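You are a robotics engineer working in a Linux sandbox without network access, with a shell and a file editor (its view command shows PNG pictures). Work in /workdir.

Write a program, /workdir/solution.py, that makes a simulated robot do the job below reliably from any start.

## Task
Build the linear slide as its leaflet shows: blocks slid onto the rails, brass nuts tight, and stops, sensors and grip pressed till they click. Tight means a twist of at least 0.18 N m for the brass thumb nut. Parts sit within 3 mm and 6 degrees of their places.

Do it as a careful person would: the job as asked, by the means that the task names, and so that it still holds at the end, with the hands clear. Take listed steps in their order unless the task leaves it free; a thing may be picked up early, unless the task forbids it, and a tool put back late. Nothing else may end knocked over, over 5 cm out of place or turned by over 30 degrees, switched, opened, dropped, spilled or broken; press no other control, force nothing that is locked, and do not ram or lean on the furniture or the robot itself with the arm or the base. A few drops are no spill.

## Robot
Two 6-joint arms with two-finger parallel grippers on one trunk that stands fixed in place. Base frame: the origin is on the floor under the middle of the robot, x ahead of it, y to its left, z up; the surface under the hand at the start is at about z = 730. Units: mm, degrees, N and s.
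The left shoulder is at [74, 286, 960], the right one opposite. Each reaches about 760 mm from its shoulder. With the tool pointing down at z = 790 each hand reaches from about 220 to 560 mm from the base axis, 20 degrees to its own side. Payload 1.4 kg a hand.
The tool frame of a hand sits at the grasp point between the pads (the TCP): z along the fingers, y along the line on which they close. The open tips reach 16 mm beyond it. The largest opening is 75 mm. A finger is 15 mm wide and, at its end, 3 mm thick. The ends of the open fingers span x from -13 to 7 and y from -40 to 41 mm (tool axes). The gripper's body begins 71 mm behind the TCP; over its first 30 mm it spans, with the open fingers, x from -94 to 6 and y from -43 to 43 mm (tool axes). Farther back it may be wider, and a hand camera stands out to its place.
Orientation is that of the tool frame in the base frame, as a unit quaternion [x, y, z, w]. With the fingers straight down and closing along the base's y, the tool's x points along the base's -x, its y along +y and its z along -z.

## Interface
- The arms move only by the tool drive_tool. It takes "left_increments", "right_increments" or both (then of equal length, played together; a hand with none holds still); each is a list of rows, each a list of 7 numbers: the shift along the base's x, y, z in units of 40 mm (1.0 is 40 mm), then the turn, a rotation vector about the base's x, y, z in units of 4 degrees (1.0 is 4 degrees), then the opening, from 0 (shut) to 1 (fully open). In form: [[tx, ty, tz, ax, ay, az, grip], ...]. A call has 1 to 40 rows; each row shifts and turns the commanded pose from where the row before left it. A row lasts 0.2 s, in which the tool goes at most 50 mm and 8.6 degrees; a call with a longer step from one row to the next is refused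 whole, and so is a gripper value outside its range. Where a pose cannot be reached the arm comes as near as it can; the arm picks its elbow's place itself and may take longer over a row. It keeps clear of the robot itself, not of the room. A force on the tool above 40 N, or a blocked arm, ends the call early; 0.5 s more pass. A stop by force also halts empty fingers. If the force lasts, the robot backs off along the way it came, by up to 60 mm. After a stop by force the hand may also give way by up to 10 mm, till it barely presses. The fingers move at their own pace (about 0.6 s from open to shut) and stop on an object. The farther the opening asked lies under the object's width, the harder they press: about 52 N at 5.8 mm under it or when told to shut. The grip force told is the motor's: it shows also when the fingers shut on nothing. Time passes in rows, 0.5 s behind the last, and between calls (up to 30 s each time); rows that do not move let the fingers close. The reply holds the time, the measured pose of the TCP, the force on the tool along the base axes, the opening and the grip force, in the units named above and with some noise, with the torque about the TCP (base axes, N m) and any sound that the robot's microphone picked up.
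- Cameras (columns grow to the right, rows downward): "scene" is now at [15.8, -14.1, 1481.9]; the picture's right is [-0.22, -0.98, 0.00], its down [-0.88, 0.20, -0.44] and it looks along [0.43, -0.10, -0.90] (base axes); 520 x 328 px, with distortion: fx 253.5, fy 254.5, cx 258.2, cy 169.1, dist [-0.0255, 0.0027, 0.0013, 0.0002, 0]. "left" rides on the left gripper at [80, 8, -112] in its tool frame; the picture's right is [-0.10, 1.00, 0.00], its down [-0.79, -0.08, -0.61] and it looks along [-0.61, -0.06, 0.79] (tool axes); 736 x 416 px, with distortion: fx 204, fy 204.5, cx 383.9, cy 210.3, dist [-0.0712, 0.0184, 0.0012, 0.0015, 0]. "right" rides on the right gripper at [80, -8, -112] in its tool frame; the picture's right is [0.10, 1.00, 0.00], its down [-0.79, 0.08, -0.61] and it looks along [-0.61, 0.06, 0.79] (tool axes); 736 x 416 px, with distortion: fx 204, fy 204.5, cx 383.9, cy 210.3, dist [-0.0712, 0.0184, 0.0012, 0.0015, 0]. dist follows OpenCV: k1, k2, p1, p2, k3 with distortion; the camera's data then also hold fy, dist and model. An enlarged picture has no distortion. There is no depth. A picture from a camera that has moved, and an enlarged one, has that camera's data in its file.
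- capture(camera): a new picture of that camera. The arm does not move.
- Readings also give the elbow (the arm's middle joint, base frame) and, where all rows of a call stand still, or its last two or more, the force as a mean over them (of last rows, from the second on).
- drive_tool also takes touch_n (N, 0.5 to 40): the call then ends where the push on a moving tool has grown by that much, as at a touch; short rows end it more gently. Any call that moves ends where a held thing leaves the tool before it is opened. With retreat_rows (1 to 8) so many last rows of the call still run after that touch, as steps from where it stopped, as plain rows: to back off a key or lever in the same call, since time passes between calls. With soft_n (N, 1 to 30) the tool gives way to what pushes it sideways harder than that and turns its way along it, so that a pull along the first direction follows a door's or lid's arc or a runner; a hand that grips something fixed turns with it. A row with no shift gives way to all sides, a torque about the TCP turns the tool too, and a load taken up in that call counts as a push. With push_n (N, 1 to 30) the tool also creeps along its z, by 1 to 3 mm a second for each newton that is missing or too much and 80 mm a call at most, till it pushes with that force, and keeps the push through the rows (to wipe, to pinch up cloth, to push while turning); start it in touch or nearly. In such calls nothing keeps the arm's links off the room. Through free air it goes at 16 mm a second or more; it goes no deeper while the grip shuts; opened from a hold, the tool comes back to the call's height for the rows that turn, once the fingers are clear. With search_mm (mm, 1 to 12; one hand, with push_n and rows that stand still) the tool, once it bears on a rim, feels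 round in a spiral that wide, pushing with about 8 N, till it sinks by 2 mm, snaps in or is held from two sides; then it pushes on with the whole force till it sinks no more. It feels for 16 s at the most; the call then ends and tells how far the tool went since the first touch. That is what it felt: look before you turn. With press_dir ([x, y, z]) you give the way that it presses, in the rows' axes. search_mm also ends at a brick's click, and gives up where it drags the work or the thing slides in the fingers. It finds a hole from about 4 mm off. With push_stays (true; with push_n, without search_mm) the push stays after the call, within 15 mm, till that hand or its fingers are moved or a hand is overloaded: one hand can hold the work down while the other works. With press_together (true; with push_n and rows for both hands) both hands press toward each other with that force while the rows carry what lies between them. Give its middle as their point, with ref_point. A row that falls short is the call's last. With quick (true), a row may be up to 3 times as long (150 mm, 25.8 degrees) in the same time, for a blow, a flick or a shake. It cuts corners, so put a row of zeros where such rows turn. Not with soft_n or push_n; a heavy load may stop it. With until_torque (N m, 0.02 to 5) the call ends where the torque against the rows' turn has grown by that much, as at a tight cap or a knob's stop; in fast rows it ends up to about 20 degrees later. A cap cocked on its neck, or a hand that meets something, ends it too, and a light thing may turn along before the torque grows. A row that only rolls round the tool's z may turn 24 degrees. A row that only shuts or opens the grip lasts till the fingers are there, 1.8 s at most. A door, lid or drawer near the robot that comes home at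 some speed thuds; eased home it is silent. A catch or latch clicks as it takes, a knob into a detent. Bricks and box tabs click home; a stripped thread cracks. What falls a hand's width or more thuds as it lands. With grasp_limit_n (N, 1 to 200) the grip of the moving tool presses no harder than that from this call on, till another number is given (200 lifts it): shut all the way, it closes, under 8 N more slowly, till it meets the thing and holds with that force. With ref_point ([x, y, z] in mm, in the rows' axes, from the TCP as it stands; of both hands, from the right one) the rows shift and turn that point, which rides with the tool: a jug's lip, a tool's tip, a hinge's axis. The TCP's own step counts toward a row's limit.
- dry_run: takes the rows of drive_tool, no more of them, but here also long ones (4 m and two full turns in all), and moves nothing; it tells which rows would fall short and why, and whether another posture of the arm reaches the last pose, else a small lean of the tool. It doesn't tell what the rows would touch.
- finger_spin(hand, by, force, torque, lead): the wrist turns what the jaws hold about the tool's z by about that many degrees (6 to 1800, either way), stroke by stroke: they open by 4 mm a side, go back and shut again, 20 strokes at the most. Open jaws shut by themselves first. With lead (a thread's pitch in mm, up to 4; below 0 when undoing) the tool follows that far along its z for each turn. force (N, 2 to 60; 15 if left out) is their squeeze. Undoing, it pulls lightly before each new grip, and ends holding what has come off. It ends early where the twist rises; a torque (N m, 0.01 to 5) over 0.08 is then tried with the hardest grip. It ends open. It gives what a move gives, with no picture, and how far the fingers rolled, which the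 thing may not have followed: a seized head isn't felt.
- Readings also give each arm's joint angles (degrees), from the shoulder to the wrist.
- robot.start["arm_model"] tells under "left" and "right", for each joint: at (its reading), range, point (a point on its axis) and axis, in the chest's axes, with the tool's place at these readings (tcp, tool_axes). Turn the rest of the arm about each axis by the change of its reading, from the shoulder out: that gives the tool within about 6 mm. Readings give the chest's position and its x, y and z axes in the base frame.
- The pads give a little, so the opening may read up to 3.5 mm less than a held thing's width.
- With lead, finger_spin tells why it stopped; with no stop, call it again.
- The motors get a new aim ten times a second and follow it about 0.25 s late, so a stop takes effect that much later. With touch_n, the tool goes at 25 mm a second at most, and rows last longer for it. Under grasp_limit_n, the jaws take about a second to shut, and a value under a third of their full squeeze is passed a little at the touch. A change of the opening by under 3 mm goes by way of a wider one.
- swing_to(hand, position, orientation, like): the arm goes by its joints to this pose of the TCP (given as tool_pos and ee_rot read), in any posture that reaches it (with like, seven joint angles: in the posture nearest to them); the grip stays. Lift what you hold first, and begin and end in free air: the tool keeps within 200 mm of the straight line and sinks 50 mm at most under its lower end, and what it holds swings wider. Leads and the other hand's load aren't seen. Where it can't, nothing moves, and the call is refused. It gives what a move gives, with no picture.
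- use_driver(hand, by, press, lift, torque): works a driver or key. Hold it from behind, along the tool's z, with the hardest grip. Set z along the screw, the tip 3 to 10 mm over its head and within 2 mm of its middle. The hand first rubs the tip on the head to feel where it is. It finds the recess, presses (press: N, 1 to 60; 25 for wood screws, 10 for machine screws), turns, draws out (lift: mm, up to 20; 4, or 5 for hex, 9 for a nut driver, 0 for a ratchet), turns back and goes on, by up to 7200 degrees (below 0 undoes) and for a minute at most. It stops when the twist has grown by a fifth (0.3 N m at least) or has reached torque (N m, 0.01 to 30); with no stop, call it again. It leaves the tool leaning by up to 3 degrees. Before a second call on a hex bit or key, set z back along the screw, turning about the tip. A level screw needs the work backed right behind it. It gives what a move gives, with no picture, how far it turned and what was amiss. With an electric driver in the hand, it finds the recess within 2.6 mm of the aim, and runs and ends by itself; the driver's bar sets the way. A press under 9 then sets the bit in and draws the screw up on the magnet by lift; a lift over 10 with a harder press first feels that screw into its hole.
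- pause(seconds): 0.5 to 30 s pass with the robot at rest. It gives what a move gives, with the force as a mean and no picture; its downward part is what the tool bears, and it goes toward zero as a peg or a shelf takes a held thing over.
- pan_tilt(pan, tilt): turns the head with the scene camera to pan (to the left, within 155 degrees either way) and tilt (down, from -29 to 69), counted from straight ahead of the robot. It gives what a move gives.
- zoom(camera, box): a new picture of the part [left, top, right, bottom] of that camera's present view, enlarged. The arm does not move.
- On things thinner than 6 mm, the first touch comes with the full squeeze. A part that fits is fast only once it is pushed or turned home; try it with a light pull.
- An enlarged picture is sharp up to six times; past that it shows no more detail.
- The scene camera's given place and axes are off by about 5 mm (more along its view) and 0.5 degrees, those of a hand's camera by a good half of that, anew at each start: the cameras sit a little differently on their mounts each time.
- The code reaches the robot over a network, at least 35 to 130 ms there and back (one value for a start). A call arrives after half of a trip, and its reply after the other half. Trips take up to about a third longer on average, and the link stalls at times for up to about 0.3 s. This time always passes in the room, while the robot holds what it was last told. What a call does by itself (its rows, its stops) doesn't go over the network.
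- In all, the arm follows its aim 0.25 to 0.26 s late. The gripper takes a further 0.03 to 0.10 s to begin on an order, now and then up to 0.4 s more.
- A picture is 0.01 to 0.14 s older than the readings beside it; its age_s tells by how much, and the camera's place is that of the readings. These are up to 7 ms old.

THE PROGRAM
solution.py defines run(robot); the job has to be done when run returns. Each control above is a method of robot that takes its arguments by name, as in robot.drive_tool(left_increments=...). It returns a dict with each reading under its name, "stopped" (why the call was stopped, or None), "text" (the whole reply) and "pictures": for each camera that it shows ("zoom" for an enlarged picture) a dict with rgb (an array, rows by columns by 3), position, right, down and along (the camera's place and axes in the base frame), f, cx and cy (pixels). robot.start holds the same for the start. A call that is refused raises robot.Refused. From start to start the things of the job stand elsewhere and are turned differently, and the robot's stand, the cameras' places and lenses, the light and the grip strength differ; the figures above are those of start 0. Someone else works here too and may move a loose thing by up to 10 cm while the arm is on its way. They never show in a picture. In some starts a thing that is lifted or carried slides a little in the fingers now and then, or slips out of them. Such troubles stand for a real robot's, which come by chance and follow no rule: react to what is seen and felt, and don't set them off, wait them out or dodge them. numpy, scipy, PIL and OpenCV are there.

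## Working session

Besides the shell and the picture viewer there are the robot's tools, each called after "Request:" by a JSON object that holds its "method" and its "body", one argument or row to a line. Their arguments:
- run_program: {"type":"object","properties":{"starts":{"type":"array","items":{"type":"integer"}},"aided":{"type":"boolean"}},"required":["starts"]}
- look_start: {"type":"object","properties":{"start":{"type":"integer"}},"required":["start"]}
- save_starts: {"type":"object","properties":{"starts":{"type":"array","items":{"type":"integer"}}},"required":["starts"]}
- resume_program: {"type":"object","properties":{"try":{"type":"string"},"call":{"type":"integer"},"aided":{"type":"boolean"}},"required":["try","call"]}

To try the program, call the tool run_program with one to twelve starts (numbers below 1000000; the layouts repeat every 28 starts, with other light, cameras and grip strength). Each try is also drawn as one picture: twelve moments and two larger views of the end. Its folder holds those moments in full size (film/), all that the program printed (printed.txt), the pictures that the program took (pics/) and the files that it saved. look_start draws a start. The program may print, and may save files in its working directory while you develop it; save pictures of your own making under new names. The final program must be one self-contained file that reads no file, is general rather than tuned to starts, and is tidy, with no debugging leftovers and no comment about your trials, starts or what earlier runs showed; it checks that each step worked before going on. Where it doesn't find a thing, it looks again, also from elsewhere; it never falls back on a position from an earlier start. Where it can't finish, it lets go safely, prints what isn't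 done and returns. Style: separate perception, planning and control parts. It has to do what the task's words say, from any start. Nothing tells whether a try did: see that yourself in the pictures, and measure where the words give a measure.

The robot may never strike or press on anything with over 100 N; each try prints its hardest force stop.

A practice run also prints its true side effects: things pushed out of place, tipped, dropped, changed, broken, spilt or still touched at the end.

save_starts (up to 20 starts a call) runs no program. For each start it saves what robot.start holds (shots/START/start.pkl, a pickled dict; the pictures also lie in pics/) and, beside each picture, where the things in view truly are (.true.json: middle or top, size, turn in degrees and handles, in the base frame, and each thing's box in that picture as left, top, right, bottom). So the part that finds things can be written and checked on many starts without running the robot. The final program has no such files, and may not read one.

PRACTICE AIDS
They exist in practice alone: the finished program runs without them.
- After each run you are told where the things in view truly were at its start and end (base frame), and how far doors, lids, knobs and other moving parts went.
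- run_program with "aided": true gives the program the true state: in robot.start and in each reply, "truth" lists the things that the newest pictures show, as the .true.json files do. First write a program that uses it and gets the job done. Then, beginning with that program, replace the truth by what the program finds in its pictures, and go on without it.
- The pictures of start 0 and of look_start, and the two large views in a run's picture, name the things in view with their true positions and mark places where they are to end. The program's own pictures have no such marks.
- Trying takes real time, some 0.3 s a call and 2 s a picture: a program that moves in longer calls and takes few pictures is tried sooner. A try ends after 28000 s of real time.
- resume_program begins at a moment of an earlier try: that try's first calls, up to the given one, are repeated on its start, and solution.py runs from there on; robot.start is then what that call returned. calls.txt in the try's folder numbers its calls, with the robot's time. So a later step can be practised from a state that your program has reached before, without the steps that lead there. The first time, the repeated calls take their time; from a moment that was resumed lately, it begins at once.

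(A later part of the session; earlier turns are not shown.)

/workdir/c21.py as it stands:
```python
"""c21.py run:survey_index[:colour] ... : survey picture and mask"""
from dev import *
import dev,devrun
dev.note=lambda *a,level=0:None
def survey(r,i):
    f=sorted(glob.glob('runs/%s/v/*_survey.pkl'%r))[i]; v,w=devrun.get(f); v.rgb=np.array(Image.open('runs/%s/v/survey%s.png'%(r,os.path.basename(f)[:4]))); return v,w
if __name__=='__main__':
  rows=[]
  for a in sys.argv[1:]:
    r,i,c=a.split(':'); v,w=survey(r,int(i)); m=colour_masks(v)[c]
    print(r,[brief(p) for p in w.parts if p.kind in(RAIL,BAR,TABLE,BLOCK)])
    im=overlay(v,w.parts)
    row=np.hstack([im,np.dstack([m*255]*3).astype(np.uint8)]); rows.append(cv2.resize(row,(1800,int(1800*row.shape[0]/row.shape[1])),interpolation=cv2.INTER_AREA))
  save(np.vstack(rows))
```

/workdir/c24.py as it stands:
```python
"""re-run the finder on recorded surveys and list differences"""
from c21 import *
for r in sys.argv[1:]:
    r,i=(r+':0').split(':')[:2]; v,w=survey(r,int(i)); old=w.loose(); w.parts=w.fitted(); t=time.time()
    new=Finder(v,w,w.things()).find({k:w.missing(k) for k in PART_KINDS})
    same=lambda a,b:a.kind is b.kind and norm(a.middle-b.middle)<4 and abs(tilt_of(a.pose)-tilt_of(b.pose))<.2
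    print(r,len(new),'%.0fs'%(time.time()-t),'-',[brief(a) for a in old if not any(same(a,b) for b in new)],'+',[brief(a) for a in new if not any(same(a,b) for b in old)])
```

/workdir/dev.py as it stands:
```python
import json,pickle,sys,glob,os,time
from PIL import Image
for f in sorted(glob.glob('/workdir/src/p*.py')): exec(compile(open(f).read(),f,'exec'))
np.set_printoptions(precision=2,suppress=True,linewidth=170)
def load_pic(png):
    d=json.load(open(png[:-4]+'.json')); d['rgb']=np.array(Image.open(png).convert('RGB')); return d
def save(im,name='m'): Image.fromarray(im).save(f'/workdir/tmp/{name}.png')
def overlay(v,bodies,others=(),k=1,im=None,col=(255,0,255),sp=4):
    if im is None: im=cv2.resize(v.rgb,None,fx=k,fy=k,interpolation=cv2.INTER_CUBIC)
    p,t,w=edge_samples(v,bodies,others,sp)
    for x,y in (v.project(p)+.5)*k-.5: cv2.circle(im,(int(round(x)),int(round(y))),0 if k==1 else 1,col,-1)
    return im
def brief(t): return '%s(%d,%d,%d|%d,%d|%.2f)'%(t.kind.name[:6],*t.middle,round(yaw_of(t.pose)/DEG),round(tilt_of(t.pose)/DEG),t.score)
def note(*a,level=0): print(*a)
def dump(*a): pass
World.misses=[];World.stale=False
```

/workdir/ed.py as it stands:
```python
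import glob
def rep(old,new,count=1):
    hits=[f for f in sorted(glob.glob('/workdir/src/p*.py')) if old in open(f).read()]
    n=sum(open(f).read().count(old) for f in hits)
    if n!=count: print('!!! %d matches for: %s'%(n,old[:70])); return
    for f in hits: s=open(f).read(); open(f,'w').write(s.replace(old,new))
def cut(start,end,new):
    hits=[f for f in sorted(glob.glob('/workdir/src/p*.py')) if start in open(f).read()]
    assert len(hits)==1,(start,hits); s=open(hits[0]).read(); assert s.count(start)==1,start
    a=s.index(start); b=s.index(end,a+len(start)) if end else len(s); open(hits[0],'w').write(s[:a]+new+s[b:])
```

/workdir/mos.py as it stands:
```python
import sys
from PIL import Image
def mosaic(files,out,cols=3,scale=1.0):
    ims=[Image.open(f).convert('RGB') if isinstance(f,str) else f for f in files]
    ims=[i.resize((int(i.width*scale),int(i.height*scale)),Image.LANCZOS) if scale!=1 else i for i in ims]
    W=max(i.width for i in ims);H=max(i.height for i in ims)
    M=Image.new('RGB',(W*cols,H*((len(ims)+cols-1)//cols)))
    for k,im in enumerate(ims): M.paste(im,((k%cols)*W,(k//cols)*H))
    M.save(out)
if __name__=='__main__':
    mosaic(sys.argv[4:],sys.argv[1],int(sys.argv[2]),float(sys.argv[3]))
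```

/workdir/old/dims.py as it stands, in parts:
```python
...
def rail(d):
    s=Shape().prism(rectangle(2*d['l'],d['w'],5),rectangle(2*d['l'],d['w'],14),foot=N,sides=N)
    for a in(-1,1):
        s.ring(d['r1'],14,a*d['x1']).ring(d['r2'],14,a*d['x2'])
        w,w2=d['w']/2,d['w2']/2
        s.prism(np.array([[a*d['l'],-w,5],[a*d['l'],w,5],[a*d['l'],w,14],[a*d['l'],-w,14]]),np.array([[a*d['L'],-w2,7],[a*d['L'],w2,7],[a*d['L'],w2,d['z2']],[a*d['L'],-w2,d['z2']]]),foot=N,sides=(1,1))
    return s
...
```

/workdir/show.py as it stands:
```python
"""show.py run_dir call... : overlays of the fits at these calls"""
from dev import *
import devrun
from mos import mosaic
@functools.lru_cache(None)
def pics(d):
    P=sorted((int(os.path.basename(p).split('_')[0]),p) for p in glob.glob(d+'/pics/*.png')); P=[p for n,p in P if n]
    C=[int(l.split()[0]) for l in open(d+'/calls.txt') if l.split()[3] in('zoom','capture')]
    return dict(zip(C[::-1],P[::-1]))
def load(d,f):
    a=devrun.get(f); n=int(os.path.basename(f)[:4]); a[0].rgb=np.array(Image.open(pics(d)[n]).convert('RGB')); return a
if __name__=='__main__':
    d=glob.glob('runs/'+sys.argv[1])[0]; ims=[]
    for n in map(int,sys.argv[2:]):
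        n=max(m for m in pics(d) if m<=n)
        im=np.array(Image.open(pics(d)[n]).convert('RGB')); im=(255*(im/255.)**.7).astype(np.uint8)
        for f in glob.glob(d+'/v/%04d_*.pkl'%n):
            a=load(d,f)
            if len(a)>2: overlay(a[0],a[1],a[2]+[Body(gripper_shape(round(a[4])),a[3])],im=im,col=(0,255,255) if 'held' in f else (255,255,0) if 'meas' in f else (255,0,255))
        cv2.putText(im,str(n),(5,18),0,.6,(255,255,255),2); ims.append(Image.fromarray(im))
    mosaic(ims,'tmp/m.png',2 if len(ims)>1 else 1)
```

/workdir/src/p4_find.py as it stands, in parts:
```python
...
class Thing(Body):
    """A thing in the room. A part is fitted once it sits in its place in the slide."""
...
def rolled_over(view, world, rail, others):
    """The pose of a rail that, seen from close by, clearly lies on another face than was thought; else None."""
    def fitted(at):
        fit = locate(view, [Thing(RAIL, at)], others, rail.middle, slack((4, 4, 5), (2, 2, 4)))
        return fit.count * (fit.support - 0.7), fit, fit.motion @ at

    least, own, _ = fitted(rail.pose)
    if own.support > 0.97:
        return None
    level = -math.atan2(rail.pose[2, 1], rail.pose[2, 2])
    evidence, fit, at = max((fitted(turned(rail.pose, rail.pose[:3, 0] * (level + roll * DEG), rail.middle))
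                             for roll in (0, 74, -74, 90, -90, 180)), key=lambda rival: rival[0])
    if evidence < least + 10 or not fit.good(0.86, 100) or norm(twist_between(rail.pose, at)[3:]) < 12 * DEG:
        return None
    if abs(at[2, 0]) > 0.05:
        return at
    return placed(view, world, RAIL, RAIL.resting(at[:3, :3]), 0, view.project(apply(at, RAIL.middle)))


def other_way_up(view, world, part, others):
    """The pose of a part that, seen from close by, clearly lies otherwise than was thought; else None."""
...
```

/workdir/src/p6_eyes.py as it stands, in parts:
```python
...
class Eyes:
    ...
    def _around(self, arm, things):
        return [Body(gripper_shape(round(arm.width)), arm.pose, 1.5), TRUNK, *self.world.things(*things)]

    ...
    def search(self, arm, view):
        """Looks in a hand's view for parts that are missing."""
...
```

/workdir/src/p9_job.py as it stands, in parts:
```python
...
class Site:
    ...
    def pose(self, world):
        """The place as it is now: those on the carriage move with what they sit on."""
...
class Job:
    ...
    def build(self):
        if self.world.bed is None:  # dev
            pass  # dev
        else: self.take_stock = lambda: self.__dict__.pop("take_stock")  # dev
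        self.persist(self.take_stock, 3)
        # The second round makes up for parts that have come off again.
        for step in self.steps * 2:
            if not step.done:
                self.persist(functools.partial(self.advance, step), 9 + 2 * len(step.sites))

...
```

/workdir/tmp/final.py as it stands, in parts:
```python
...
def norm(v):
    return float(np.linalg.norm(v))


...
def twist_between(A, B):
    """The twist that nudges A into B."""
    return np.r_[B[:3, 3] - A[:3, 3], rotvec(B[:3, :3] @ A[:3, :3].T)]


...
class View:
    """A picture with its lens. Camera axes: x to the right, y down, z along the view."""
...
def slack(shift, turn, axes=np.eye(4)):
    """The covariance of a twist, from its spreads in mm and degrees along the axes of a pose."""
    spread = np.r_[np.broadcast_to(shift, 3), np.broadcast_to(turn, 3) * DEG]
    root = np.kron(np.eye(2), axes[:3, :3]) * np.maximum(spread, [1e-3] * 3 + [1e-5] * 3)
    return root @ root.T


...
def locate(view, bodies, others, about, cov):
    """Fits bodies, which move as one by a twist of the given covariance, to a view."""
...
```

```bash
cd /workdir && ./L 041_start51 294 316 | cut -c1-200 | head -40; sed -n 295,303p runs/041_start51/calls.txt | cut -c1-260; ls runs | tail -42 | tr '\n' ' '; python show.py 041_start51 297 299 301 303
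```

```text
295 523 see bed 1 0.92 365 [-0.24 0.1 -0.9] [0.0 0.0 -0.0] chi 2
295 523 measure rail 1.00 227 [0.23 0.1 0.6] [0.0 0.2 -0.0]
295 523 seated rail [-0.1 0.2 0.64] 0.26
295 523 SITE rail [0. -36. 14.]
295 523 RAKE rail(197,-50,737|82,0|0.85) [54.4 -8.13 0.]
297 537 RESYNC True [-0.12 0.49 -1. 0.1 0.0 0.1]
300 544 RESYNC True [-0.12 -0.06 0.1 -0.2 0.0 -0.1]
301 544 see rail 1 0.07 242 [6.06 -0.9 0.1] [0.0 -0.1 -1.1] chi 3
301 544 see rail 1 0.07 229 [3.88 1.8 0.6] [1.8 -0.0 -2.0] chi 2
301 544 TROUBLE the rail is not where it was seen
303 546 search right []
315 563 SITE rail [0. -36. 14.]
315 563 LEG rail(274,-60,737|83,0|0.97) right site cost 1.0 hold [0. 0. 11.] y head 83 90 lean 15 15 [375.05 -24.46 744.]
295 523.3 s zoom
296 536.4 s drive_tool
297 537.2 s swing_to
298 538.6 s drive_tool
299 543.2 s drive_tool
300 544.0 s swing_to
301 544.1 s zoom
302 546.2 s drive_tool
303 546.3 s zoom
033_start18 034_start18 035_start18 036_start18 037_start24 037_start25 037_start27 037_start28 037_start29 037_start31 037_start32 037_start33 037_start34 037_start35 037_start37 037_start38 038_start24 038_start27 038_start33 038_start35 038_start39 038_start40 038_start41 038_start42 038_start43 038_start44 038_start45 038_start46 039_start47 039_start48 039_start49 039_start50 039_start51 039_start52 039_start53 039_start54 039_start55 039_start56 039_start57 039_start58 040_start51 041_start51 
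```

View /workdir/tmp/m.png

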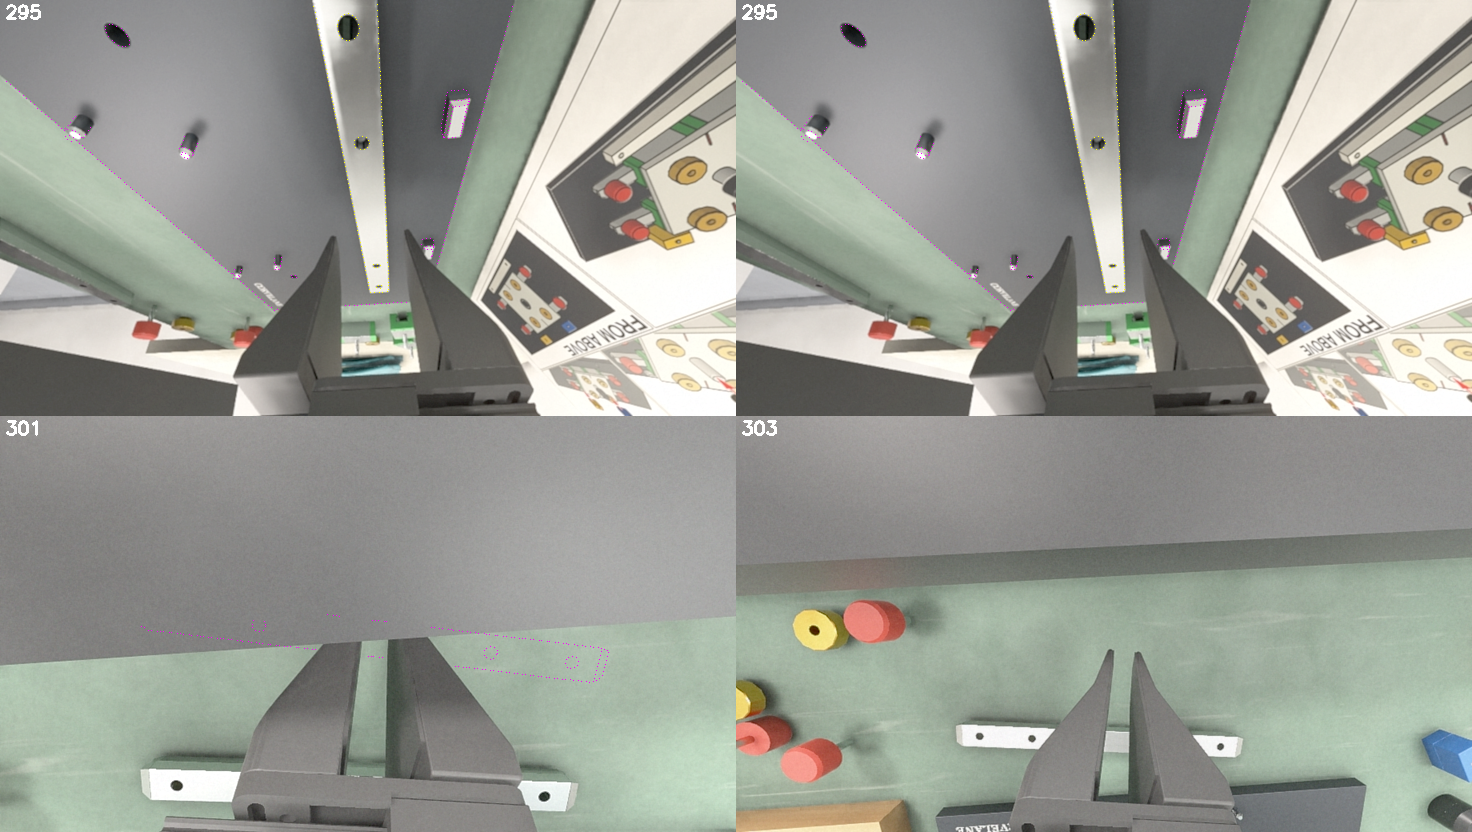

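```bash
cd /workdir && (./P c24.py 038_start40 038_start42 038_start44 037_start24 037_start25 037_start27 037_start28 039_start47 039_start51 039_start52 > tmp/o0 2>&1 &) ; ./L 039_start51 0 45 'LEG|search|RAKE|TROUBLE' | cut -c1-300; grep -i "rail" runs/039_start51/printed.txt | head -5 | cut -c1-400
```

```text
19 23 search left ['stop(182,-185,759|0,0|0.97)']
25 33 search right ['nut(185,-234,737|0,0|0.90)']
25 33 LEG rail(278,-80,737|86,0|0.98) left site cost 1.0 hold [0. 0. 11.] y head -94 -90 lean 15 15 [447.05 -24.68 744.]
38 56 TROUBLE the rail slipped out of the fingers
40 58 search left ['rail(411,-61,750|89,0|0.85)']
40 58 LEG rail(411,-61,750|89,0|0.85) left site cost 1.1 hold [0. 0. 11.] y head -91 -90 lean 15 15 [447.05 -24.68 744.]
Stopped: found no way to bring the rail to its place
Not done: rails, blocks, stops, table, nuts, grip, sensors, scale bar
```

```bash
cd /workdir && cat > tmp/e.py <<'E'
from ed import *
rep('norm(twist_between(rail.pose, at)[3:]) < 12 * DEG','norm(twist_between(rail.pose, at)[3:]) < 22 * DEG')
rep('9 + 2 * len(step.sites))','12 + 2 * len(step.sites))')
E
./P tmp/e.py; ls runs/039_start49/v/state02*; echo /workdir/runs/039_start49/v/state0253.pkl > tmp/resume.txt; ./L 039_start49 200 330 'LEG|TROUBLE|RAKE|search' | cut -c1-200 | head -20; sed -n 1,226p src/p2_kinds.py
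```

```text
runs/039_start49/v/state0235.pkl
runs/039_start49/v/state0253.pkl
235 335 LEG block(594,-253,740|127,0|0.92) right site cost 1.6 hold [0. 0. 14.] y head -53 90 lean 25 25 [488.26 -49.69 744.]
251 366 TROUBLE the block slipped out of the fingers
253 367 search right ['block(494,-96,750|-157,127|0.71)']
253 367 LEG block(287,-323,740|156,0|0.96) right site cost 3.7 hold [0. 0. 14.] y head -24 90 lean 5 5 [488.26 -49.69 744.]
283 415 TROUBLE could not push the block
284 419 TROUBLE could not push the block
285 423 TROUBLE could not push the block
285 423 TROUBLE could not push the block
285 423 TROUBLE could not push the block
285 423 TROUBLE could not push the block
285 423 TROUBLE could not push the block
285 423 TROUBLE could not push the block
285 423 TROUBLE could not push the block
285 423 TROUBLE could not push the block
285 423 TROUBLE could not push the block
285 423 TROUBLE could not push the block
285 423 TROUBLE could not push the block
285 423 TROUBLE could not push the block
285 423 TROUBLE could not push the block
285 423 TROUBLE could not push the block


SIGNS = (-1, 1)
CORNERS = list(itertools.product(SIGNS, SIGNS))
BED_TOP, RAIL_Y, RAIL_HEIGHT, BLOCK_X, BLOCK_HEIGHT, TABLE_TOP, STOP_X = 14.0, 36.0, 14.0, 28.2, 22.0, 8.0, 86.0
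HOLDER_TOP, HOLDER_HOLES = 25.4, (-78.0, -26.0, 26.0, 78.0)
PIN_LENGTH, RIDE, PITCH = 22.0, 2.0, 1.0
# Where along the bed a block is set down, and where the nose of its rail has entered it.
ENTRY_X, NOSE_X = 134.0, 128.0
# Twists in N m. Both lie well above the 0.18 that is asked for, as the wrist's friction is only roughly known.
TWIST_AIM, TWIST_LEAST = 0.38, 0.28


def bed_shape(pin=11.0, pin_r=2.4, scale_pin=11.0, tab=8.2, tab_l=15.0, tab_w=7.0, plate=12.0):
    top = BED_TOP
    shape = Shape().prism(rectangle(330, 170, top - plate), rectangle(330, 170, top), foot=(0.2, 0.2), top=(1, 0.5))
    shape.tinted(0)
    for a, b in CORNERS:
        shape.ring(2.95, top, a * STOP_X, b * RAIL_Y)
        shape.lathe([(pin_r, top), (pin_r, top + pin - 2), (1.5, top + pin)], a * 50, b * RAIL_Y, UNSEEN, 0.7, 1)
    for a in SIGNS:
        shape.lathe([(pin_r, top), (pin_r, top + scale_pin - 2), (1.5, top + scale_pin)], a * 62, -73, UNSEEN, 0.7, 1)
        shoulder = rectangle(tab_l, tab_w, top + tab - 2, a * 50, 73)
        shape.prism(rectangle(tab_l, tab_w, top, a * 50, 73), shoulder, sides=(0.3, 0))
        shape.prism(shoulder, rectangle(tab_l - 2, tab_w - 2, top + tab, a * 50, 73), foot=UNSEEN)
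    return shape


def rail_shape(width=16.0, foot=12.0, neck=6.7, flat=97.8, tip=103.0, nose_w=12.3, nose_z=11.0, hole=2.9):
    shape = Shape().prism(rectangle(2 * flat, width, 12), rectangle(2 * flat, width, RAIL_HEIGHT), UNSEEN, UNSEEN)
    shape.tinted(0).bulk(rectangle(2 * flat, width, neck), rectangle(2 * flat, width, 12))
    shape.bulk(rectangle(2 * tip, foot, 0), rectangle(2 * tip, foot, neck))
    for a in SIGNS:
        for x in (a * 50, a * STOP_X):
            shape.ring(hole, RAIL_HEIGHT, x).ring(hole, 0, x, below=(0, -1), above=(0, -1))
        under = unit((0, a * 0.45, -0.89))
        for y, z in ((a * width / 2, neck), (a * foot / 2, 0)):
            shape.line((-flat, y, z), (flat, y, z), under, under)
        shape.bulk(section(a * flat, width, neck, RAIL_HEIGHT), section(a * tip, nose_w, neck, nose_z))
        slope = unit((a * (RAIL_HEIGHT - nose_z), 0, tip - flat))
        shape.line((a * tip, -nose_w / 2, nose_z), (a * tip, nose_w / 2, nose_z), slope, slope)
        for b in SIGNS:
            shape.line((a * flat, b * width / 2, RAIL_HEIGHT), (a * tip, b * nose_w / 2, nose_z), slope, slope)
            shape.line((b * tip, a * nose_w / 2, 0), (b * tip, a * nose_w / 2, nose_z), under, under, 2, 2)
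    return shape


def block_shape(length=56.0, width=34.0, steel=20.1, stud=2.8, tip=2.0, top=42.0, bevel=1.0, slot_w=17.2, slot_z=12.6,
                lip=4.0, neck=13.0):
    shape = Shape().tinted(0).prism(rectangle(length, width, 0), rectangle(length, width, BLOCK_HEIGHT), UNSEEN)
    shape.patch(rectangle(2 * steel, width, BLOCK_HEIGHT), -1)
    for a in SIGNS:
        end, out = a * length / 2, (a, 0, 0)
        shape.patch(np.vstack([section(x, width, 0, BLOCK_HEIGHT) for x in (end, a * steel)]), 1)
        shape.line((a * steel, -width / 2, BLOCK_HEIGHT), (a * steel, width / 2, BLOCK_HEIGHT))
        shape.line((end, -slot_w / 2, slot_z), (end, slot_w / 2, slot_z), out, out)
        for b in SIGNS:
            outline = [(slot_w, slot_z), (slot_w, lip), (neck, lip), (neck, 0), (width, 0)]
            for (w0, z0), (w1, z1) in zip(outline, outline[1:]):
                shape.line((end, b * w0 / 2, z0), (end, b * w1 / 2, z1), out, out, 0, 0.3 if z0 else 0.8)
            side = (0, b, 0)
            shape.line((a * steel, b * width / 2, 0), (a * steel, b * width / 2, BLOCK_HEIGHT), side, side, 0, 0.5)
            shape.line((a * steel, b * width / 2, 0), (end, b * width / 2, 0), side, side, 0, 0.5)
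    return shape.lathe([(stud, BLOCK_HEIGHT), (stud, top - bevel), (tip, top)], foot=UNSEEN, outline=0.6)


def table_shape(length=110.0, width=108.0, hole=3.85, post=7.0, tip=5.7, top=36.0, bevel=2.0):
    shape = Shape().prism(rectangle(length, width, 6), rectangle(length, width, TABLE_TOP), UNSEEN, UNSEEN)
    shape.tinted(0).bulk(rectangle(length, width, 0), rectangle(length, width, 6))
    for a, b in CORNERS:
        shape.ring(hole, TABLE_TOP, a * BLOCK_X, b * RAIL_Y, crease=2.0)
    return shape.lathe([(post, TABLE_TOP), (post, top - bevel), (tip, top)], foot=UNSEEN, outline=0.6)


def bar_shape(length=144.0, width=16.0, height=14.0, hole=2.9):
    shape = Shape().prism(rectangle(length, width, 0), rectangle(length, width, height), (0.5, 0.5), top=(1, 0.4))
    return shape.ring(hole, height, 62).ring(hole, height, -62)


def nut_shape(radius=12.7, rim=12.2, low=5.0, top=15.0, bevel=0.8, hole=3.15, hub=7.0):
    shape = Shape().tinted(0).lathe([(hub, 0), (hub, low)], foot=(0.7, 0.7), outline=0.5, crease=0)
    shape.lathe([(radius, low), (radius, top - bevel), (rim, top)], foot=(0.5, 0.5))
    shape.ring(hole, top).ring(hole, 0, below=(0, -1), above=(0, -1))
    return shape.patch(circle(rim, top), 1).patch(circle(rim, low), 1)


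def stop_shape(pin=2.5, tip=1.7, point=1.5, head=11.9, neck=22.0, bevel=2.5, rim=10.5, top=38.0):
    shape = Shape().tinted(-1).lathe([(tip, 0), (pin, point), (pin, neck)], foot=(0.5, 0.5), outline=0.7, crease=0.2)
    return shape.tinted(1).lathe([(head, neck), (head, top - bevel), (rim, top)], foot=(1, 0.6), crease=0.3)


def grip_shape(radius=12.9, shoulder=20.0, rim=9.0, top=26.0):
    shape = Shape().lathe([(radius, 0), (radius, shoulder), (rim, top)], foot=(0.3, 0.3), crease=0.2)
    return shape.ring(7.5, 0, below=(0, -1), above=(0, -1), crease=0.5)


def sensor_shape(length=28.0, width=16.0, top=25.4, lamp=2.5, lamp_z=26.0):
    return Shape().prism(rectangle(length, width, 0), rectangle(length, width, top), (0.6, 0.6)).ring(lamp, lamp_z)


def holder_shape():
    shape = Shape().prism(rectangle(190, 40, 0), rectangle(190, 40, HOLDER_TOP))
    for x in HOLDER_HOLES:
        shape.ring(3.35, HOLDER_TOP, x, crease=2.0)
    return shape


def box(length, width, low, high, x=0.0, y=0.0):
    """A volume: its middle, its half sizes, and the radius by which it is widened sideways."""
    return np.array([x, y, (low + high) / 2, length / 2, width / 2, (high - low) / 2, 0])


def drum(radius, low, high, x=0.0, y=0.0):
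    return np.array([x, y, (low + high) / 2, 0, 0, (high - low) / 2, radius])


class Hold:
    """A way to pinch a part: where, across which of its axes (None: any) and how wide, and how awkward it is.

    A rough hold leaves the part's turn to chance, so it only serves to move the part to another place on the mat.
    """

    def __init__(self, centre, axis, width, cost=0.0, rough=False):
        self.centre, self.axis, self.width, self.cost, self.rough = np.array(centre, float), axis, width, cost, rough


class Kind:
    """A sort of thing. It looks the same after a turn by 1/folds of a circle about its z; round things have 0 folds."""

    def __init__(self, name, count, colours, folds, shape, volumes, holds=(), tumbles=(), weight=0.0):
        self.name, self.count, self.colours, self.folds = name, count, colours.split(), folds
        self.shape, self.volumes, self.holds, self.weight = shape, volumes, holds, weight
        self.middle = volumes[0][:3]
        self.size = 2 * np.linalg.norm(shape.corners - self.middle, axis=1).max()
        self.balls = np.pad(np.vstack([shape.edges[::12, :3], shape.corners[::2]]), ((0, 0), (0, 1)))
        self.rests = [self.resting(R) for R in (np.eye(3), *tumbles)]

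    def resting(self, R):
        """The pose with this rotation that lies on z = 0 with its middle over the origin."""
        middle = R @ self.middle
        return pose((-middle[0], -middle[1], -(self.shape.corners @ R[2]).min()), R)

    def yaws(self, rest, step):
        """The turns about the upright, so many degrees apart, by which a resting pose looks different."""
        period = 360 if abs(rest[2, 2]) < 0.99 else 360 // self.folds if self.folds else 1
        return np.arange(0, period, step) * DEG


ON_SIDE, ON_END, ON_HEAD = rot_x(90 * DEG), rot_y(90 * DEG), rot_y(180 * DEG)

BED = Kind("bed", 1, "dark", 1, bed_shape(),
           [box(330, 170, 0, BED_TOP)] + [drum(2.5, 0, 25, a * 50, b * RAIL_Y) for a, b in CORNERS]
           + [drum(2.5, 0, 25, a * 62, -73) for a in SIGNS] + [box(15, 7, 0, 22.5, a * 50, 73) for a in SIGNS])
HOLDER = Kind("holder", 1, "wood", 2, holder_shape(), [box(190, 40, 0, HOLDER_TOP)])
RAIL = Kind("rail", 2, "light steel", 2, rail_shape(), [box(206, 16, 0, RAIL_HEIGHT)],
            [Hold((x, y, z), axis, width, (x / 30) ** 2) for x in (0, -20, 20, -40, 40, -65, 65)
             for y, z, axis, width in ((0, 11, "y", 16), (5.5, 7, "z", 14), (0, 0, "y", 12))],
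            [ON_SIDE, ON_HEAD], weight=3.0)
BLOCK = Kind("block", 4, "green", 2, block_shape(), [box(56, 34, 0, BLOCK_HEIGHT), drum(3, 22, 42)],
             [Hold((0, 0, 14), "y", 34), Hold((0, 0, 14), "x", 56, 1), Hold((0, 0, 33), None, 5.6, 4)],
             [ON_SIDE, ON_END, rot_x(127 * DEG), rot_y(142.4 * DEG)], weight=1.2)
STOP = Kind("stop", 4, "red", 0, stop_shape(), [drum(12, PIN_LENGTH, 38), drum(2.5, 0, PIN_LENGTH)],
            [Hold((0, 0, 32.5), "y", 24), Hold((0, 0, 27.5), "y", 24, 0.5)], [ON_END, ON_HEAD, rot_y(66 * DEG)])
TABLE = Kind("table", 1, "light steel", 2, table_shape(), [box(110, 108, 0, TABLE_TOP), drum(7, 8, 36)],
             [Hold((0, 0, 24), None, 14)], weight=2.5)
NUT = Kind("nut", 4, "yellow", 0, nut_shape(), [drum(13, 0, 15)],
           [Hold((0, 0, 11.5), "y", 25.5), Hold((0, 0, 7.5), "y", 25.5, 1)], [ON_END, ON_HEAD, rot_y(41.3 * DEG)])
GRIP = Kind("grip", 1, "grey dim dark", 0, grip_shape(), [drum(13, 0, 26)],
            [Hold((0, 0, 13), "y", 26)], [ON_END, ON_HEAD])
BLUE, YELLOW = (Kind(colour + " sensor", 1, colour, 2, sensor_shape(), [box(28, 16, 0, 25.4)],
                     [Hold((0, 0, 16), "x", 28), Hold((0, 0, 16), "y", 16, 0.3), Hold((0, 0, 20.5), "x", 28, 0.8),
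                      Hold((0, 4.5, 20.5), "x", 28, 2), Hold((0, 0, 14), None, 32, 2, rough=True)],
                     [ON_SIDE, ON_END, ON_HEAD]) for colour in ("blue", "yellow"))
BAR = Kind("scale bar", 1, "light steel", 1, bar_shape(), [box(144, 16, 0, 14)],
           [Hold((x, 0, 11), "y", 16, (x / 40) ** 2) for x in (0, -22, 22, -45, 45)])
PART_KINDS = (TABLE, RAIL, BAR, BLOCK, STOP, YELLOW, NUT, BLUE, GRIP)

FULL_OPENING = 75.0
PINCH, TIP = np.array([-1.0, 0.0, 11.0]), np.array([0.0, 0.0, 16.0])
# A finger in sections along the tool's z: z, x of its far edge, its thickness at its near and at its far edge.
FINGER = np.array([[16.0, -5.7, 2.7, 2.7], [7.5, -14.3, 4.2, 3.2], [-11.3, -27.4, 7.6, 5.5], [-26.5, -35.5, 13.9, 8.0],
                   [-45.0, -66.0, 20.0, 12.0], [-56.0, -100.0, 23.5, 20.0], [-67.0, -100.0, 23.5, 23.5]])
FINGER_NEAR = 5.2


@functools.lru_cache(None)
def gripper_shape(opening):
    shape = Shape().bulk(rectangle(106, 130, -62, -44), rectangle(106, 130, -92, -44))
    shape.bulk(rectangle(70, 70, -92, -44), rectangle(70, 70, -220, -44))
    for a in SIGNS:
        y = opening / 2
        cuts = [np.array([[FINGER_NEAR, y, z], [FINGER_NEAR, y + thick, z], [far, y + thin, z], [far, y, z]])
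                * (1, a, 1) for z, far, thick, thin in FINGER]
        for low, high in zip(cuts, cuts[1:]):
            shape.bulk(low, high)
        for low, high in zip(cuts[:3], cuts[1:]):
            shape.line(low[1], high[1], (1, 0, 0), (1, 0, 0)).line(low[3], high[3], (0, -a, 0), (0, -a, 0))
        shape.line(cuts[0][0], cuts[0][1], (1, 0, 0), (1, 0, 0), 3, 3)
        shape.line(cuts[0][0], cuts[0][3], (0, -a, 0), (0, -a, 0))
    return shape


@functools.lru_cache(None)
def gripper_balls(opening):
    """Balls (x, y, z, radius) that cover the gripper's surface; all but the fingers' ends carry a margin."""
    balls = [(80, 0, -112, 22), (30, 0, -112, 12), (-44, 0, -125, 38), (-44, 0, -170, 45)]
    balls += [(x, y, -80, 14) for x in (-88, -44, 0) for y in (-38, 0, 38)]
    for z in (16, 12, 7.5, 2, -4, -11, -18, -26, -35, -45, -51, -56, -66):
        far, thick, thin = (np.interp(-z, -FINGER[:, 0], FINGER[:, i]) for i in (1, 2, 3))
        spots = [*np.linspace((FINGER_NEAR, thick), (far, thin), 3 if z > 0 else 4), (far, 0), (FINGER_NEAR, 0)]
        balls += [(x, a * (opening / 2 + y), z, max(-z / 10 - 2, 0)) for x, y in spots for a in SIGNS]
    return np.array(balls)


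COARSE_BALLS = np.array([(-10, 0, -5, 38), (-25, 0, -55, 55), (-75, 0, -65, 55), (60, 0, -112, 60), (-44, 0, -150, 85)])
SIGHT_BALLS = np.linspace((80, 0, -112, 0), (*PINCH, 18), 12)


@functools.lru_cache(None)
def guard_balls(opening):
    """Balls about the gripper that the robot's own controller keeps off its trunk."""
    balls = [(86, 0, -123, 32), (-44, 0, -110, 58), (-44, 0, -170, 43)]
    for a in SIGNS:
        finger = [(x, a * (opening / 2 + y), z, 17) for x, y, z in ((4, 23.5, -59), (-91, 23.5, -59), (4, 1.5, 10.5))]
        balls += [ball for ends in itertools.combinations(finger, 2) for ball in np.linspace(*ends, 5)]
    return np.array(balls)
```

Request:
{"method": "resume_program", "body": {
  "try": "039_start49",
  "call": 253
}}

```text
start 49: the program ran to its end; ended at 437 s after 23 calls; force stops 0; side effects: none; picture: runs/042_start49/film.png
truly, at the start (base frame, mm): slide bed middle [455.0, 78.0, 742.0], turned -90.0 degrees; slide rail middle [319.0, 184.0, 737.0], turned 93.0 degrees; slide rail middle [252.0, 155.0, 737.0], turned -82.0 degrees; runner block middle [516.0, -143.0, 751.0], turned -34.0 degrees; runner block middle [599.0, -259.0, 751.0], turned 127.0 degrees; runner block middle [239.0, -55.0, 751.0], turned 67.0 degrees; runner block middle [293.0, -330.0, 751.0], turned -24.0 degrees; slide table middle [561.0, 400.0, 748.0], turned -96.0 degrees; white scale bar middle [455.0, 416.0, 737.0], turned -88.0 degrees; brass thumb nut middle [300.0, -49.0, 737.0], turned 167.0 degrees; red end stop middle [447.0, -158.0, 749.0], turned -167.0 degrees; brass thumb nut middle [307.0, -170.0, 737.0], turned 103.0 degrees; red end stop middle [448.0, -275.0, 749.0], turned -39.0 degrees; brass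 thumb nut middle [502.0, -234.0, 737.0], turned 0.0 degrees; red end stop middle [278.0, -253.0, 749.0], turned 81.0 degrees; brass thumb nut middle [441.0, -210.0, 737.0], turned -94.0 degrees
truly, at the end (base frame, mm): slide bed middle [455.0, 78.0, 742.0], turned -90.0 degrees; slide rail middle [419.0, 78.0, 751.0], turned -90.0 degrees; slide rail middle [491.0, 77.0, 751.0], turned -90.0 degrees; runner block middle [491.0, 106.0, 767.0], turned -89.0 degrees; runner block middle [503.0, -114.0, 757.0], turned -158.0 degrees; runner block middle [239.0, -55.0, 751.0], turned 67.0 degrees; runner block middle [491.0, -56.0, 765.0], turned 90.0 degrees; slide table middle [561.0, 400.0, 748.0], turned -96.0 degrees; white scale bar middle [455.0, 416.0, 737.0], turned -88.0 degrees; brass thumb nut middle [300.0, -49.0, 737.0], turned 167.0 degrees; red end stop middle [447.0, -158.0, 749.0], turned -167.0 degrees; brass thumb nut middle [307.0, -170.0, 737.0], turned 103.0 degrees; red end stop middle [448.0, -275.0, 749.0], turned -39.0 degrees; brass thumb nut middle [502.0, -234.0, 737.0], turned 0.0 degrees; red end stop middle [278.0, -253.0, 749.0], turned 81.0 degrees; brass thumb nut middle [441.0, -210.0, 737.0], turned -94.0 degrees
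 in persist
    if action():
       ~~~~~~^^
  File "/workdir/src/p9_job.py", line 292, in advance
    self.fit(empty[0])
    ~~~~~~~~^^^^^^^^^^
  File "/workdir/src/p9_job.py", line 246, in fit
    self.fasten(site)
    ~~~~~~~~~~~^^^^^^
  File "/workdir/src/p9_job.py", line 232, in fasten
    self.slide_on(site)
    ~~~~~~~~~~~~~^^^^^^
  File "/workdir/src/p9_job.py", line 203, in slide_on
    required(self.make_room(block.middle - 50 * unit(shift), block), "push the block")
    ~~~~~~~~^^^^^^^^^^^^^^^^^^^^^^^^^^^^^^^^^^^^^^^^^^^^^^^^^^^^^^^^^^^^^^^^^^^^^^^^^^
  File "/workdir/src/p5_arm.py", line 25, in required
    raise Trouble(f"could not {task}")
dev.Trouble: could not push the block

calls 276 sim 437 real 411
```

```bash
cd /workdir && ./L 042_start49 200 330 'LEG|TROUBLE|RAKE|search' | cut -c1-200 | head -12; cat tmp/o0; python show.py 042_start49 268 270; ls runs/042_start49/v | tail -5
```

```text
253 0 LEG block(287,-323,740|156,0|0.96) right site cost 2.6 hold [0. 0. 14.] y head -24 90 lean 5 5 [488.26 -49.69 744.]
274 401 LEG aside block(494,-96,750|-157,127|0.71) None
274 401 RAKE block(494,-96,750|-157,127|0.71) None
274 401 TROUBLE could not push the block
275 418 LEG aside block(494,-96,750|-157,127|0.71) None
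275 418 RAKE block(494,-96,750|-157,127|0.71) None
275 418 TROUBLE could not push the block
276 437 LEG aside block(494,-96,750|-157,127|0.71) None
276 437 RAKE block(494,-96,750|-157,127|0.71) None
276 437 TROUBLE could not push the block
276 437 LEG aside block(494,-96,750|-157,127|0.71) None
276 437 RAKE block(494,-96,750|-157,127|0.71) None
038_start40 19 9s - [] + []
038_start42 19 7s - [] + []
038_start44 18 13s - [] + ['nut(196,-277,737|0,0|0.75)']
037_start24 19 7s - [] + []
037_start25 19 9s - [] + []
037_start27 18 11s - [] + []
037_start28 16 10s - [] + []
039_start47 19 7s - [] + []
039_start51 17 11s - [] + []
039_start52 19 7s - [] + []
0268_held.pkl
0268_see.pkl
0270_held.pkl
0270_see.pkl
state0253.pkl
```

View /workdir/tmp/m.png

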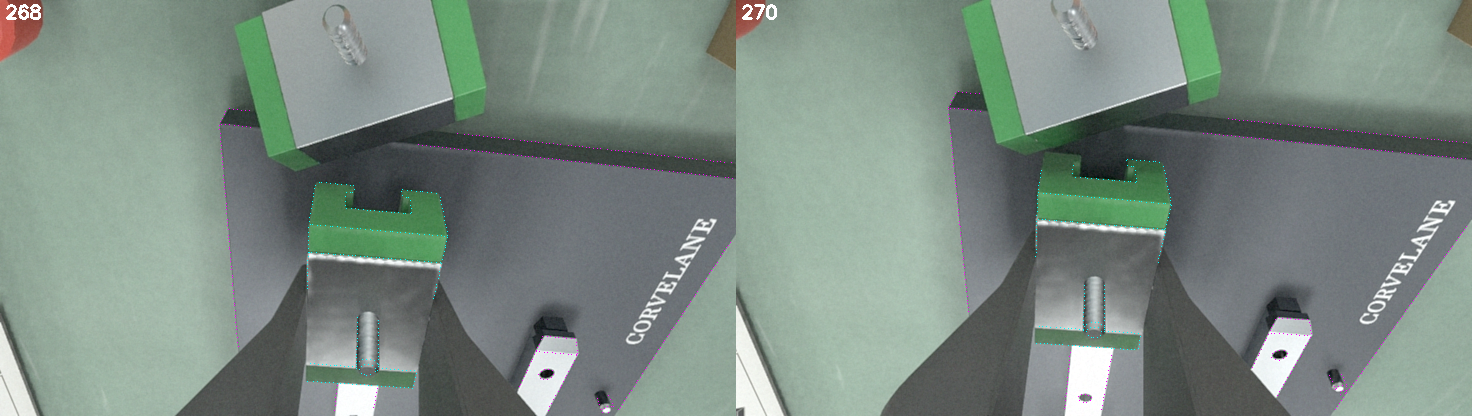

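```bash
cd /workdir && ls runs/039_start49/pics | sed -n 1,4p; ls runs/039_start49/pics | grep -n '^25[0-9]\|^025'; cat c21.py; cat devrun.py; sed -n 1,60p src/p3_view.py
```

```text
000_left.json
000_left.png
000_right.json
000_right.png
131:252_zoom.json
132:252_zoom.png
133:258_zoom.json
134:258_zoom.png
"""c21.py run:survey_index[:colour] ... : survey picture and mask"""
from dev import *
import dev,devrun
dev.note=lambda *a,level=0:None
def survey(r,i):
    f=sorted(glob.glob('runs/%s/v/*_survey.pkl'%r))[i]; v,w=devrun.get(f); v.rgb=np.array(Image.open('runs/%s/v/survey%s.png'%(r,os.path.basename(f)[:4]))); return v,w
if __name__=='__main__':
  rows=[]
  for a in sys.argv[1:]:
    r,i,c=a.split(':'); v,w=survey(r,int(i)); m=colour_masks(v)[c]
    print(r,[brief(p) for p in w.parts if p.kind in(RAIL,BAR,TABLE,BLOCK)])
    im=overlay(v,w.parts)
    row=np.hstack([im,np.dstack([m*255]*3).astype(np.uint8)]); rows.append(cv2.resize(row,(1800,int(1800*row.shape[0]/row.shape[1])),interpolation=cv2.INTER_AREA))
  save(np.vstack(rows))
"""dev wrapper: logs to a file, numbers the calls, saves states and views"""
import dev,pickle,time,traceback,os,io
import numpy as np
from PIL import Image
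class Tap:
    def __init__(s,robot,n0=0): s._r=robot; s.start=robot.start; s.Refused=robot.Refused; s.n=n0; s.t=0; s.last=None; s.drop=None
    def __getattr__(s,name):
        f=getattr(s._r,name)
        def g(**k):
            if s.n>2900: raise RuntimeError('too many calls')
            cutoff=None
            if s.drop and name=='drive_tool':
                key=next(x for x in k if x.endswith('increments')); rows=k[key]; i=min(int(s.drop[0]*len(rows)),len(rows)-3)
                k[key]=rows[:i]+[r[:6]+[(s.drop[1]+4)/75] for r in rows[i:i+3]]+[[0]*7]*3; s.drop=None; cutoff='the held thing left the tool'; dev.note('DROP',i,len(rows))
            s.n+=1; r=f(**k)
            if cutoff: r['stopped']=cutoff
            s.t=r.get('time',s.t); s.last=r
            if 'truth' in r and r['truth']: s.truth=r['truth']
            if name not in('zoom','capture','dry_run'):
                extra=[l for l in r['text'].split('\n') if l and not l.startswith(('left_','right_','time','chest','head','truth'))]
                if extra: dev.note('   >',' / '.join(extra)[:300],level=2)
            return r
        return g
def fmt(a): return ' '.join('%.2f'%x if isinstance(x,float) else str(x) for x in a)
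def statics():
    d={}
    for k in (dev.ROBOT,dev.BED,dev.HOLDER,*dev.PART_KINDS):
        d['k'+k.name]=k; d['s'+k.name]=k.shape
        for i,h in enumerate(k.holds): d['h%s%d'%(k.name,i)]=h
    return d
def put(obj,path):
    ids={id(v):k for k,v in statics().items()}
    class P(pickle.Pickler):
        def persistent_id(s,o): return 'robot' if isinstance(o,Tap) else ids.get(id(o))
    with open(path,'wb') as f: P(f).dump(obj)
def get(path,robot=None):
    d=statics(); d['robot']=robot
    class U(pickle.Unpickler):
        def persistent_load(s,k): return d[k]
    return U(open(path,'rb')).load()
def go(robot,main,n0=0):
    tap=Tap(robot,n0); log=open('log.txt','w'); t0=time.time(); os.makedirs('v',exist_ok=True)
    fails=[]
    def note(*a,level=0):
        if a[0]=='TROUBLE' and ('could not find' in str(a[1]) or 'no way' in str(a[1])): fails.append(1)
        if len(fails)>3: fails.clear(); raise RuntimeError('hopeless')
        log.write('%d|%d %.0f %s\n'%(level,tap.n,tap.t,fmt(a))); log.flush()
    def dump(tag,*a):
        if tag=='state': put(a[0],'v/state%04d.pkl'%tap.n); return
        view=a[0]; keep=view._slopes,view.rgb; view._slopes={}
        if tag=='survey': Image.fromarray(view.rgb).save('v/survey%04d.png'%tap.n)
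        view.rgb=None
        put(a,'v/%04d_%s.pkl'%(tap.n,tag)); view._slopes,view.rgb=keep
    dev.note,dev.dump=note,dump
    try: main(tap)
    except Exception: s=traceback.format_exc(); note(s); print(s[-700:])
    print('calls',tap.n,'sim %.0f real %.0f'%(tap.t,time.time()-t0))


# ---------------------------------------------------------------------------------------------------
# Perception: laying models on pictures
# ---------------------------------------------------------------------------------------------------

class View:
    """A picture with its lens. Camera axes: x to the right, y down, z along the view."""

    def __init__(self, picture):
        self.rgb = np.ascontiguousarray(picture["rgb"], np.uint8)
        self.height, self.width = self.rgb.shape[:2]
        self.focal = np.array([picture["f"], picture.get("fy", picture["f"])], float)
        self.centre = np.array([picture["cx"], picture["cy"]], float)
        dist = picture.get("dist")
        self.dist = np.zeros(5) if dist is None else np.asarray(dist, float)
        u, _, vt = np.linalg.svd(np.column_stack([picture["right"], picture["down"], picture["along"]]))
        self.told = pose(picture["position"], u @ vt)
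        self.pose = self.told.copy()
        self._slopes = {}

    def pixels(self, points):
        """Pixels of points given in the camera's frame."""
        xy = points[..., :2] / np.maximum(points[..., 2:], 1.0)
        if self.dist.any():
            k1, k2, p1, p2, k3 = self.dist
            x, y = xy[..., 0], xy[..., 1]
            r2 = np.minimum(x * x + y * y, 9.0)
            gain = 1 + r2 * (k1 + r2 * (k2 + r2 * k3))
            xy = np.stack([x * gain + 2 * p1 * x * y + p2 * (r2 + 2 * x * x),
                           y * gain + p1 * (r2 + 2 * y * y) + 2 * p2 * x * y], -1)
        return xy * self.focal + self.centre

    def project(self, points):
        return self.pixels(apply(inv(self.pose), points))

    def rays(self, pixels):
        K = np.array([[self.focal[0], 0, self.centre[0]], [0, self.focal[1], self.centre[1]], [0, 0, 1]])
        stop = (cv2.TERM_CRITERIA_COUNT, 30, 0)
        xy = cv2.undistortPointsIter(np.asarray(pixels, float).reshape(-1, 1, 2), K, self.dist, None, None, stop)
        return np.c_[xy.reshape(-1, 2), np.ones(len(xy))] @ self.pose[:3, :3].T

    def on_level(self, pixels, z):
        rays, eye = self.rays(pixels), self.pose[:3, 3]
        return eye + rays * ((z - eye[2]) / rays[:, 2:])

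    def scale_at(self, point):
        """Pixels per mm at a point."""
        return self.focal[0] / max((point - self.pose[:3, 3]) @ self.pose[:3, 2], 20.0)

    def inside(self, pixels, border=2):
        return ((pixels[..., 0] >= border) & (pixels[..., 0] <= self.width - 1 - border)
                & (pixels[..., 1] >= border) & (pixels[..., 1] <= self.height - 1 - border))

    def slopes(self, blur):
        """Gradients of the picture's three channels, scaled so that dark edges count too."""
        if blur not in self._slopes:
            image = cv2.GaussianBlur(self.rgb.astype(np.float32), (0, 0), blur)
            level = cv2.blur(image.mean(2), (9, 9))[..., None]
            image = cv2.transform(image, np.array([[0.33, 0.34, 0.33], [1, -1, 0], [0.4, 0.4, -0.8]], np.float32))
```

```bash
cd /workdir && cat > c32.py <<'E'
"""searches after slips: how well does the found pose fit, and do leaning poses fit better"""
from dev import *
import dev,devrun,re,json
dev.note=lambda *a,level=0:None
def load(run,n):
    job=devrun.get('runs/%s/v/state%04d.pkl'%(run,n)); f=glob.glob('runs/%s/pics/%03d_*.json'%(run,n-1))[0]
    d=json.load(open(f)); d['rgb']=np.array(Image.open(f[:-4]+'png'))[...,:3]; v=View(d); arm=job.hands.working; v.pose=arm.pose@arm.mount
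    return job,v,arm
if __name__=='__main__':
  for log in sorted(sum((glob.glob('runs/%s*/log.txt'%a) for a in sys.argv[1:]),[])):
    run=log.split('/')[1]; L=open(log).read().split('\n')
    for i,l in enumerate(L):
        m=re.match(r"\d\|(\d+) \d+ search \w+ \['",l)
        if m and int(m[1])>30 and os.path.exists('runs/%s/v/state%04d.pkl'%(run,int(m[1]))):
            try: job,v,arm=load(run,int(m[1]))
            except Exception as e: print(run,m[1],'no',e); continue
            p=job.world.parts[-1]
            if p.score>0.86 or p.kind.size>100: print(run,m[1],brief(p)); continue
            t=time.time(); job.world.misses.append(p.middle); o=job.eyes._around(arm,[p])
            own=locate(v,[p],o,p.middle,slack((2.5,2.5,1),(.5,.5,9)))
            at=other_way_up(v,job.world,p,o)
            nxt=[x.split(' ',2)[2][:60] for x in L[i:] if re.search('TROUBLE|closed',x)][:2]
            print(run,m[1],brief(p),'own %.2f'%own.support,at is not None and brief(Thing(p.kind,at)),'%.0fs'%(time.time()-t),nxt)
E
./P c32.py 037 038 039 2>&1 | cut -c1-230
```

```text
037_start24 65 no list index out of range
037_start24 205 block(501,-56,755|88,0|0.95)
037_start24 433 no list index out of range
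037_start24 480 no list index out of range
037_start25 698 no list index out of range
037_start27 59 no list index out of range
037_start28 486 stop(256,-233,738|180,180|0.88)
037_start28 803 no list index out of range
037_start31 287 no list index out of range
037_start33 376 no list index out of range
037_start33 740 no list index out of range
037_start33 745 no list index out of range
037_start33 752 no list index out of range
037_start33 884 no list index out of range
037_start33 889 no list index out of range
037_start33 896 no list index out of range
037_start33 903 no list index out of range
037_start33 928 nut(274,-103,737|0,0|0.72) own 0.00 False 2s ['TROUBLE the nut is not where it was seen', 'TROUBLE the nut is not where it was seen']
037_start33 951 no list index out of range
037_start34 125 no list index out of range
037_start34 152 block(585,219,755|89,0|0.94)
037_start34 241 no list index out of range
037_start35 280 block(442,-204,755|88,0|0.94)
037_start37 92 no list index out of range
037_start38 567 no list index out of range
037_start38 812 no list index out of range
037_start38 832 no list index out of range
038_start24 277 no list index out of range
038_start27 65 rail(218,103,737|85,0|0.97)
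038_start27 598 no list index out of range
038_start27 609 nut(186,-155,737|0,0|0.82) own 0.41 False 6s [' closed 24.60 25.50', ' closed 24.60 26']
038_start35 197 no list index out of range
038_start41 305 no list index out of range
038_start42 39 no list index out of range
038_start42 749 no list index out of range
038_start44 305 no list index out of range
039_start47 65 no list index out of range
039_start47 119 rail(404,13,737|91,0|0.67)
039_start47 211 no list index out of range
039_start47 255 rail(412,63,737|90,0|0.67)
039_start47 277 no list index out of range
039_start48 129 no list index out of range
039_start48 764 nut(257,-240,737|0,0|0.95)
039_start48 892 no list index out of range
039_start48 944 no list index out of range
039_start48 1038 no list index out of range
039_start48 1188 no list index out of range
039_start49 102 no list index out of range
039_start49 130 no list index out of range
039_start49 177 block(499,-125,740|148,0|0.92)
039_start49 253 block(494,-96,750|-157,127|0.71) own 0.00 block(493,-100,757|-76,155|1.00) 6s [' closed 33.80 34', 'TROUBLE could not push the block']
039_start50 47 rail(447,102,751|89,0|0.96)
039_start50 118 no list index out of range
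039_start50 150 no list index out of range
039_start50 169 no list index out of range
039_start50 494 stop(318,-158,760|0,0|0.96)
039_start51 40 no list index out of range
039_start51 134 rail(434,-33,769|90,4|0.70)
039_start51 150 rail(432,-16,754|89,21|0.87)
039_start51 270 rail(386,-20,744|89,4|0.89)
039_start52 48 no list index out of range
039_start52 96 no list index out of range
039_start52 220 no list index out of range
039_start52 347 no list index out of range
039_start52 475 stop(347,-51,738|180,180|0.89)
039_start52 520 no list index out of range
039_start52 715 no list index out of range
039_start52 790 nut(451,-209,737|0,0|0.92)
039_start52 852 no list index out of range
039_start52 972 no list index out of range
039_start53 41 no list index out of range
039_start53 84 no list index out of range
039_start53 265 no list index out of range
039_start53 524 no list index out of range
039_start53 767 nut(386,-6,737|180,180|0.88)
039_start53 800 no list index out of range
039_start54 212 rail(418,-206,737|98,0|0.66)
039_start54 219 no list index out of range
039_start54 401 no list index out of range
039_start54 441 no list index out of range
039_start54 638 no list index out of range
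039_start54 645 no list index out of range
039_start54 925 no list index out of range
039_start54 999 no list index out of range
039_start54 1004 stop(577,-227,737|180,180|0.89)
039_start54 1026 stop(580,-227,738|-180,180|0.90)
039_start54 1031 no list index out of range
039_start54 1036 no list index out of range
039_start55 47 no list index out of range
039_start55 92 no list index out of range
039_start55 200 no list index out of range
039_start55 265 no list index out of range
039_start55 559 nut(321,28,751|0,0|0.87)
039_start55 658 no list index out of range
039_start56 171 block(270,-366,740|87,0|0.97)
039_start56 310 no list index out of range
039_start56 470 no list index out of range
039_start57 383 no list index out of range
039_start57 417 no list index out of range
039_start57 585 no list index out of range
039_start57 723 no list index out of range
039_start57 728 no list index out of range
039_start57 866 nut(254,127,737|0,0|0.80) own 0.35 False 7s ['TROUBLE the nut lies otherwise than it seemed', ' closed 24.80 25.50']
039_start57 982 no list index out of range
039_start58 40 rail(271,29,737|91,0|0.96)
039_start58 82 no list index out of range
039_start58 184 no list index out of range
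```

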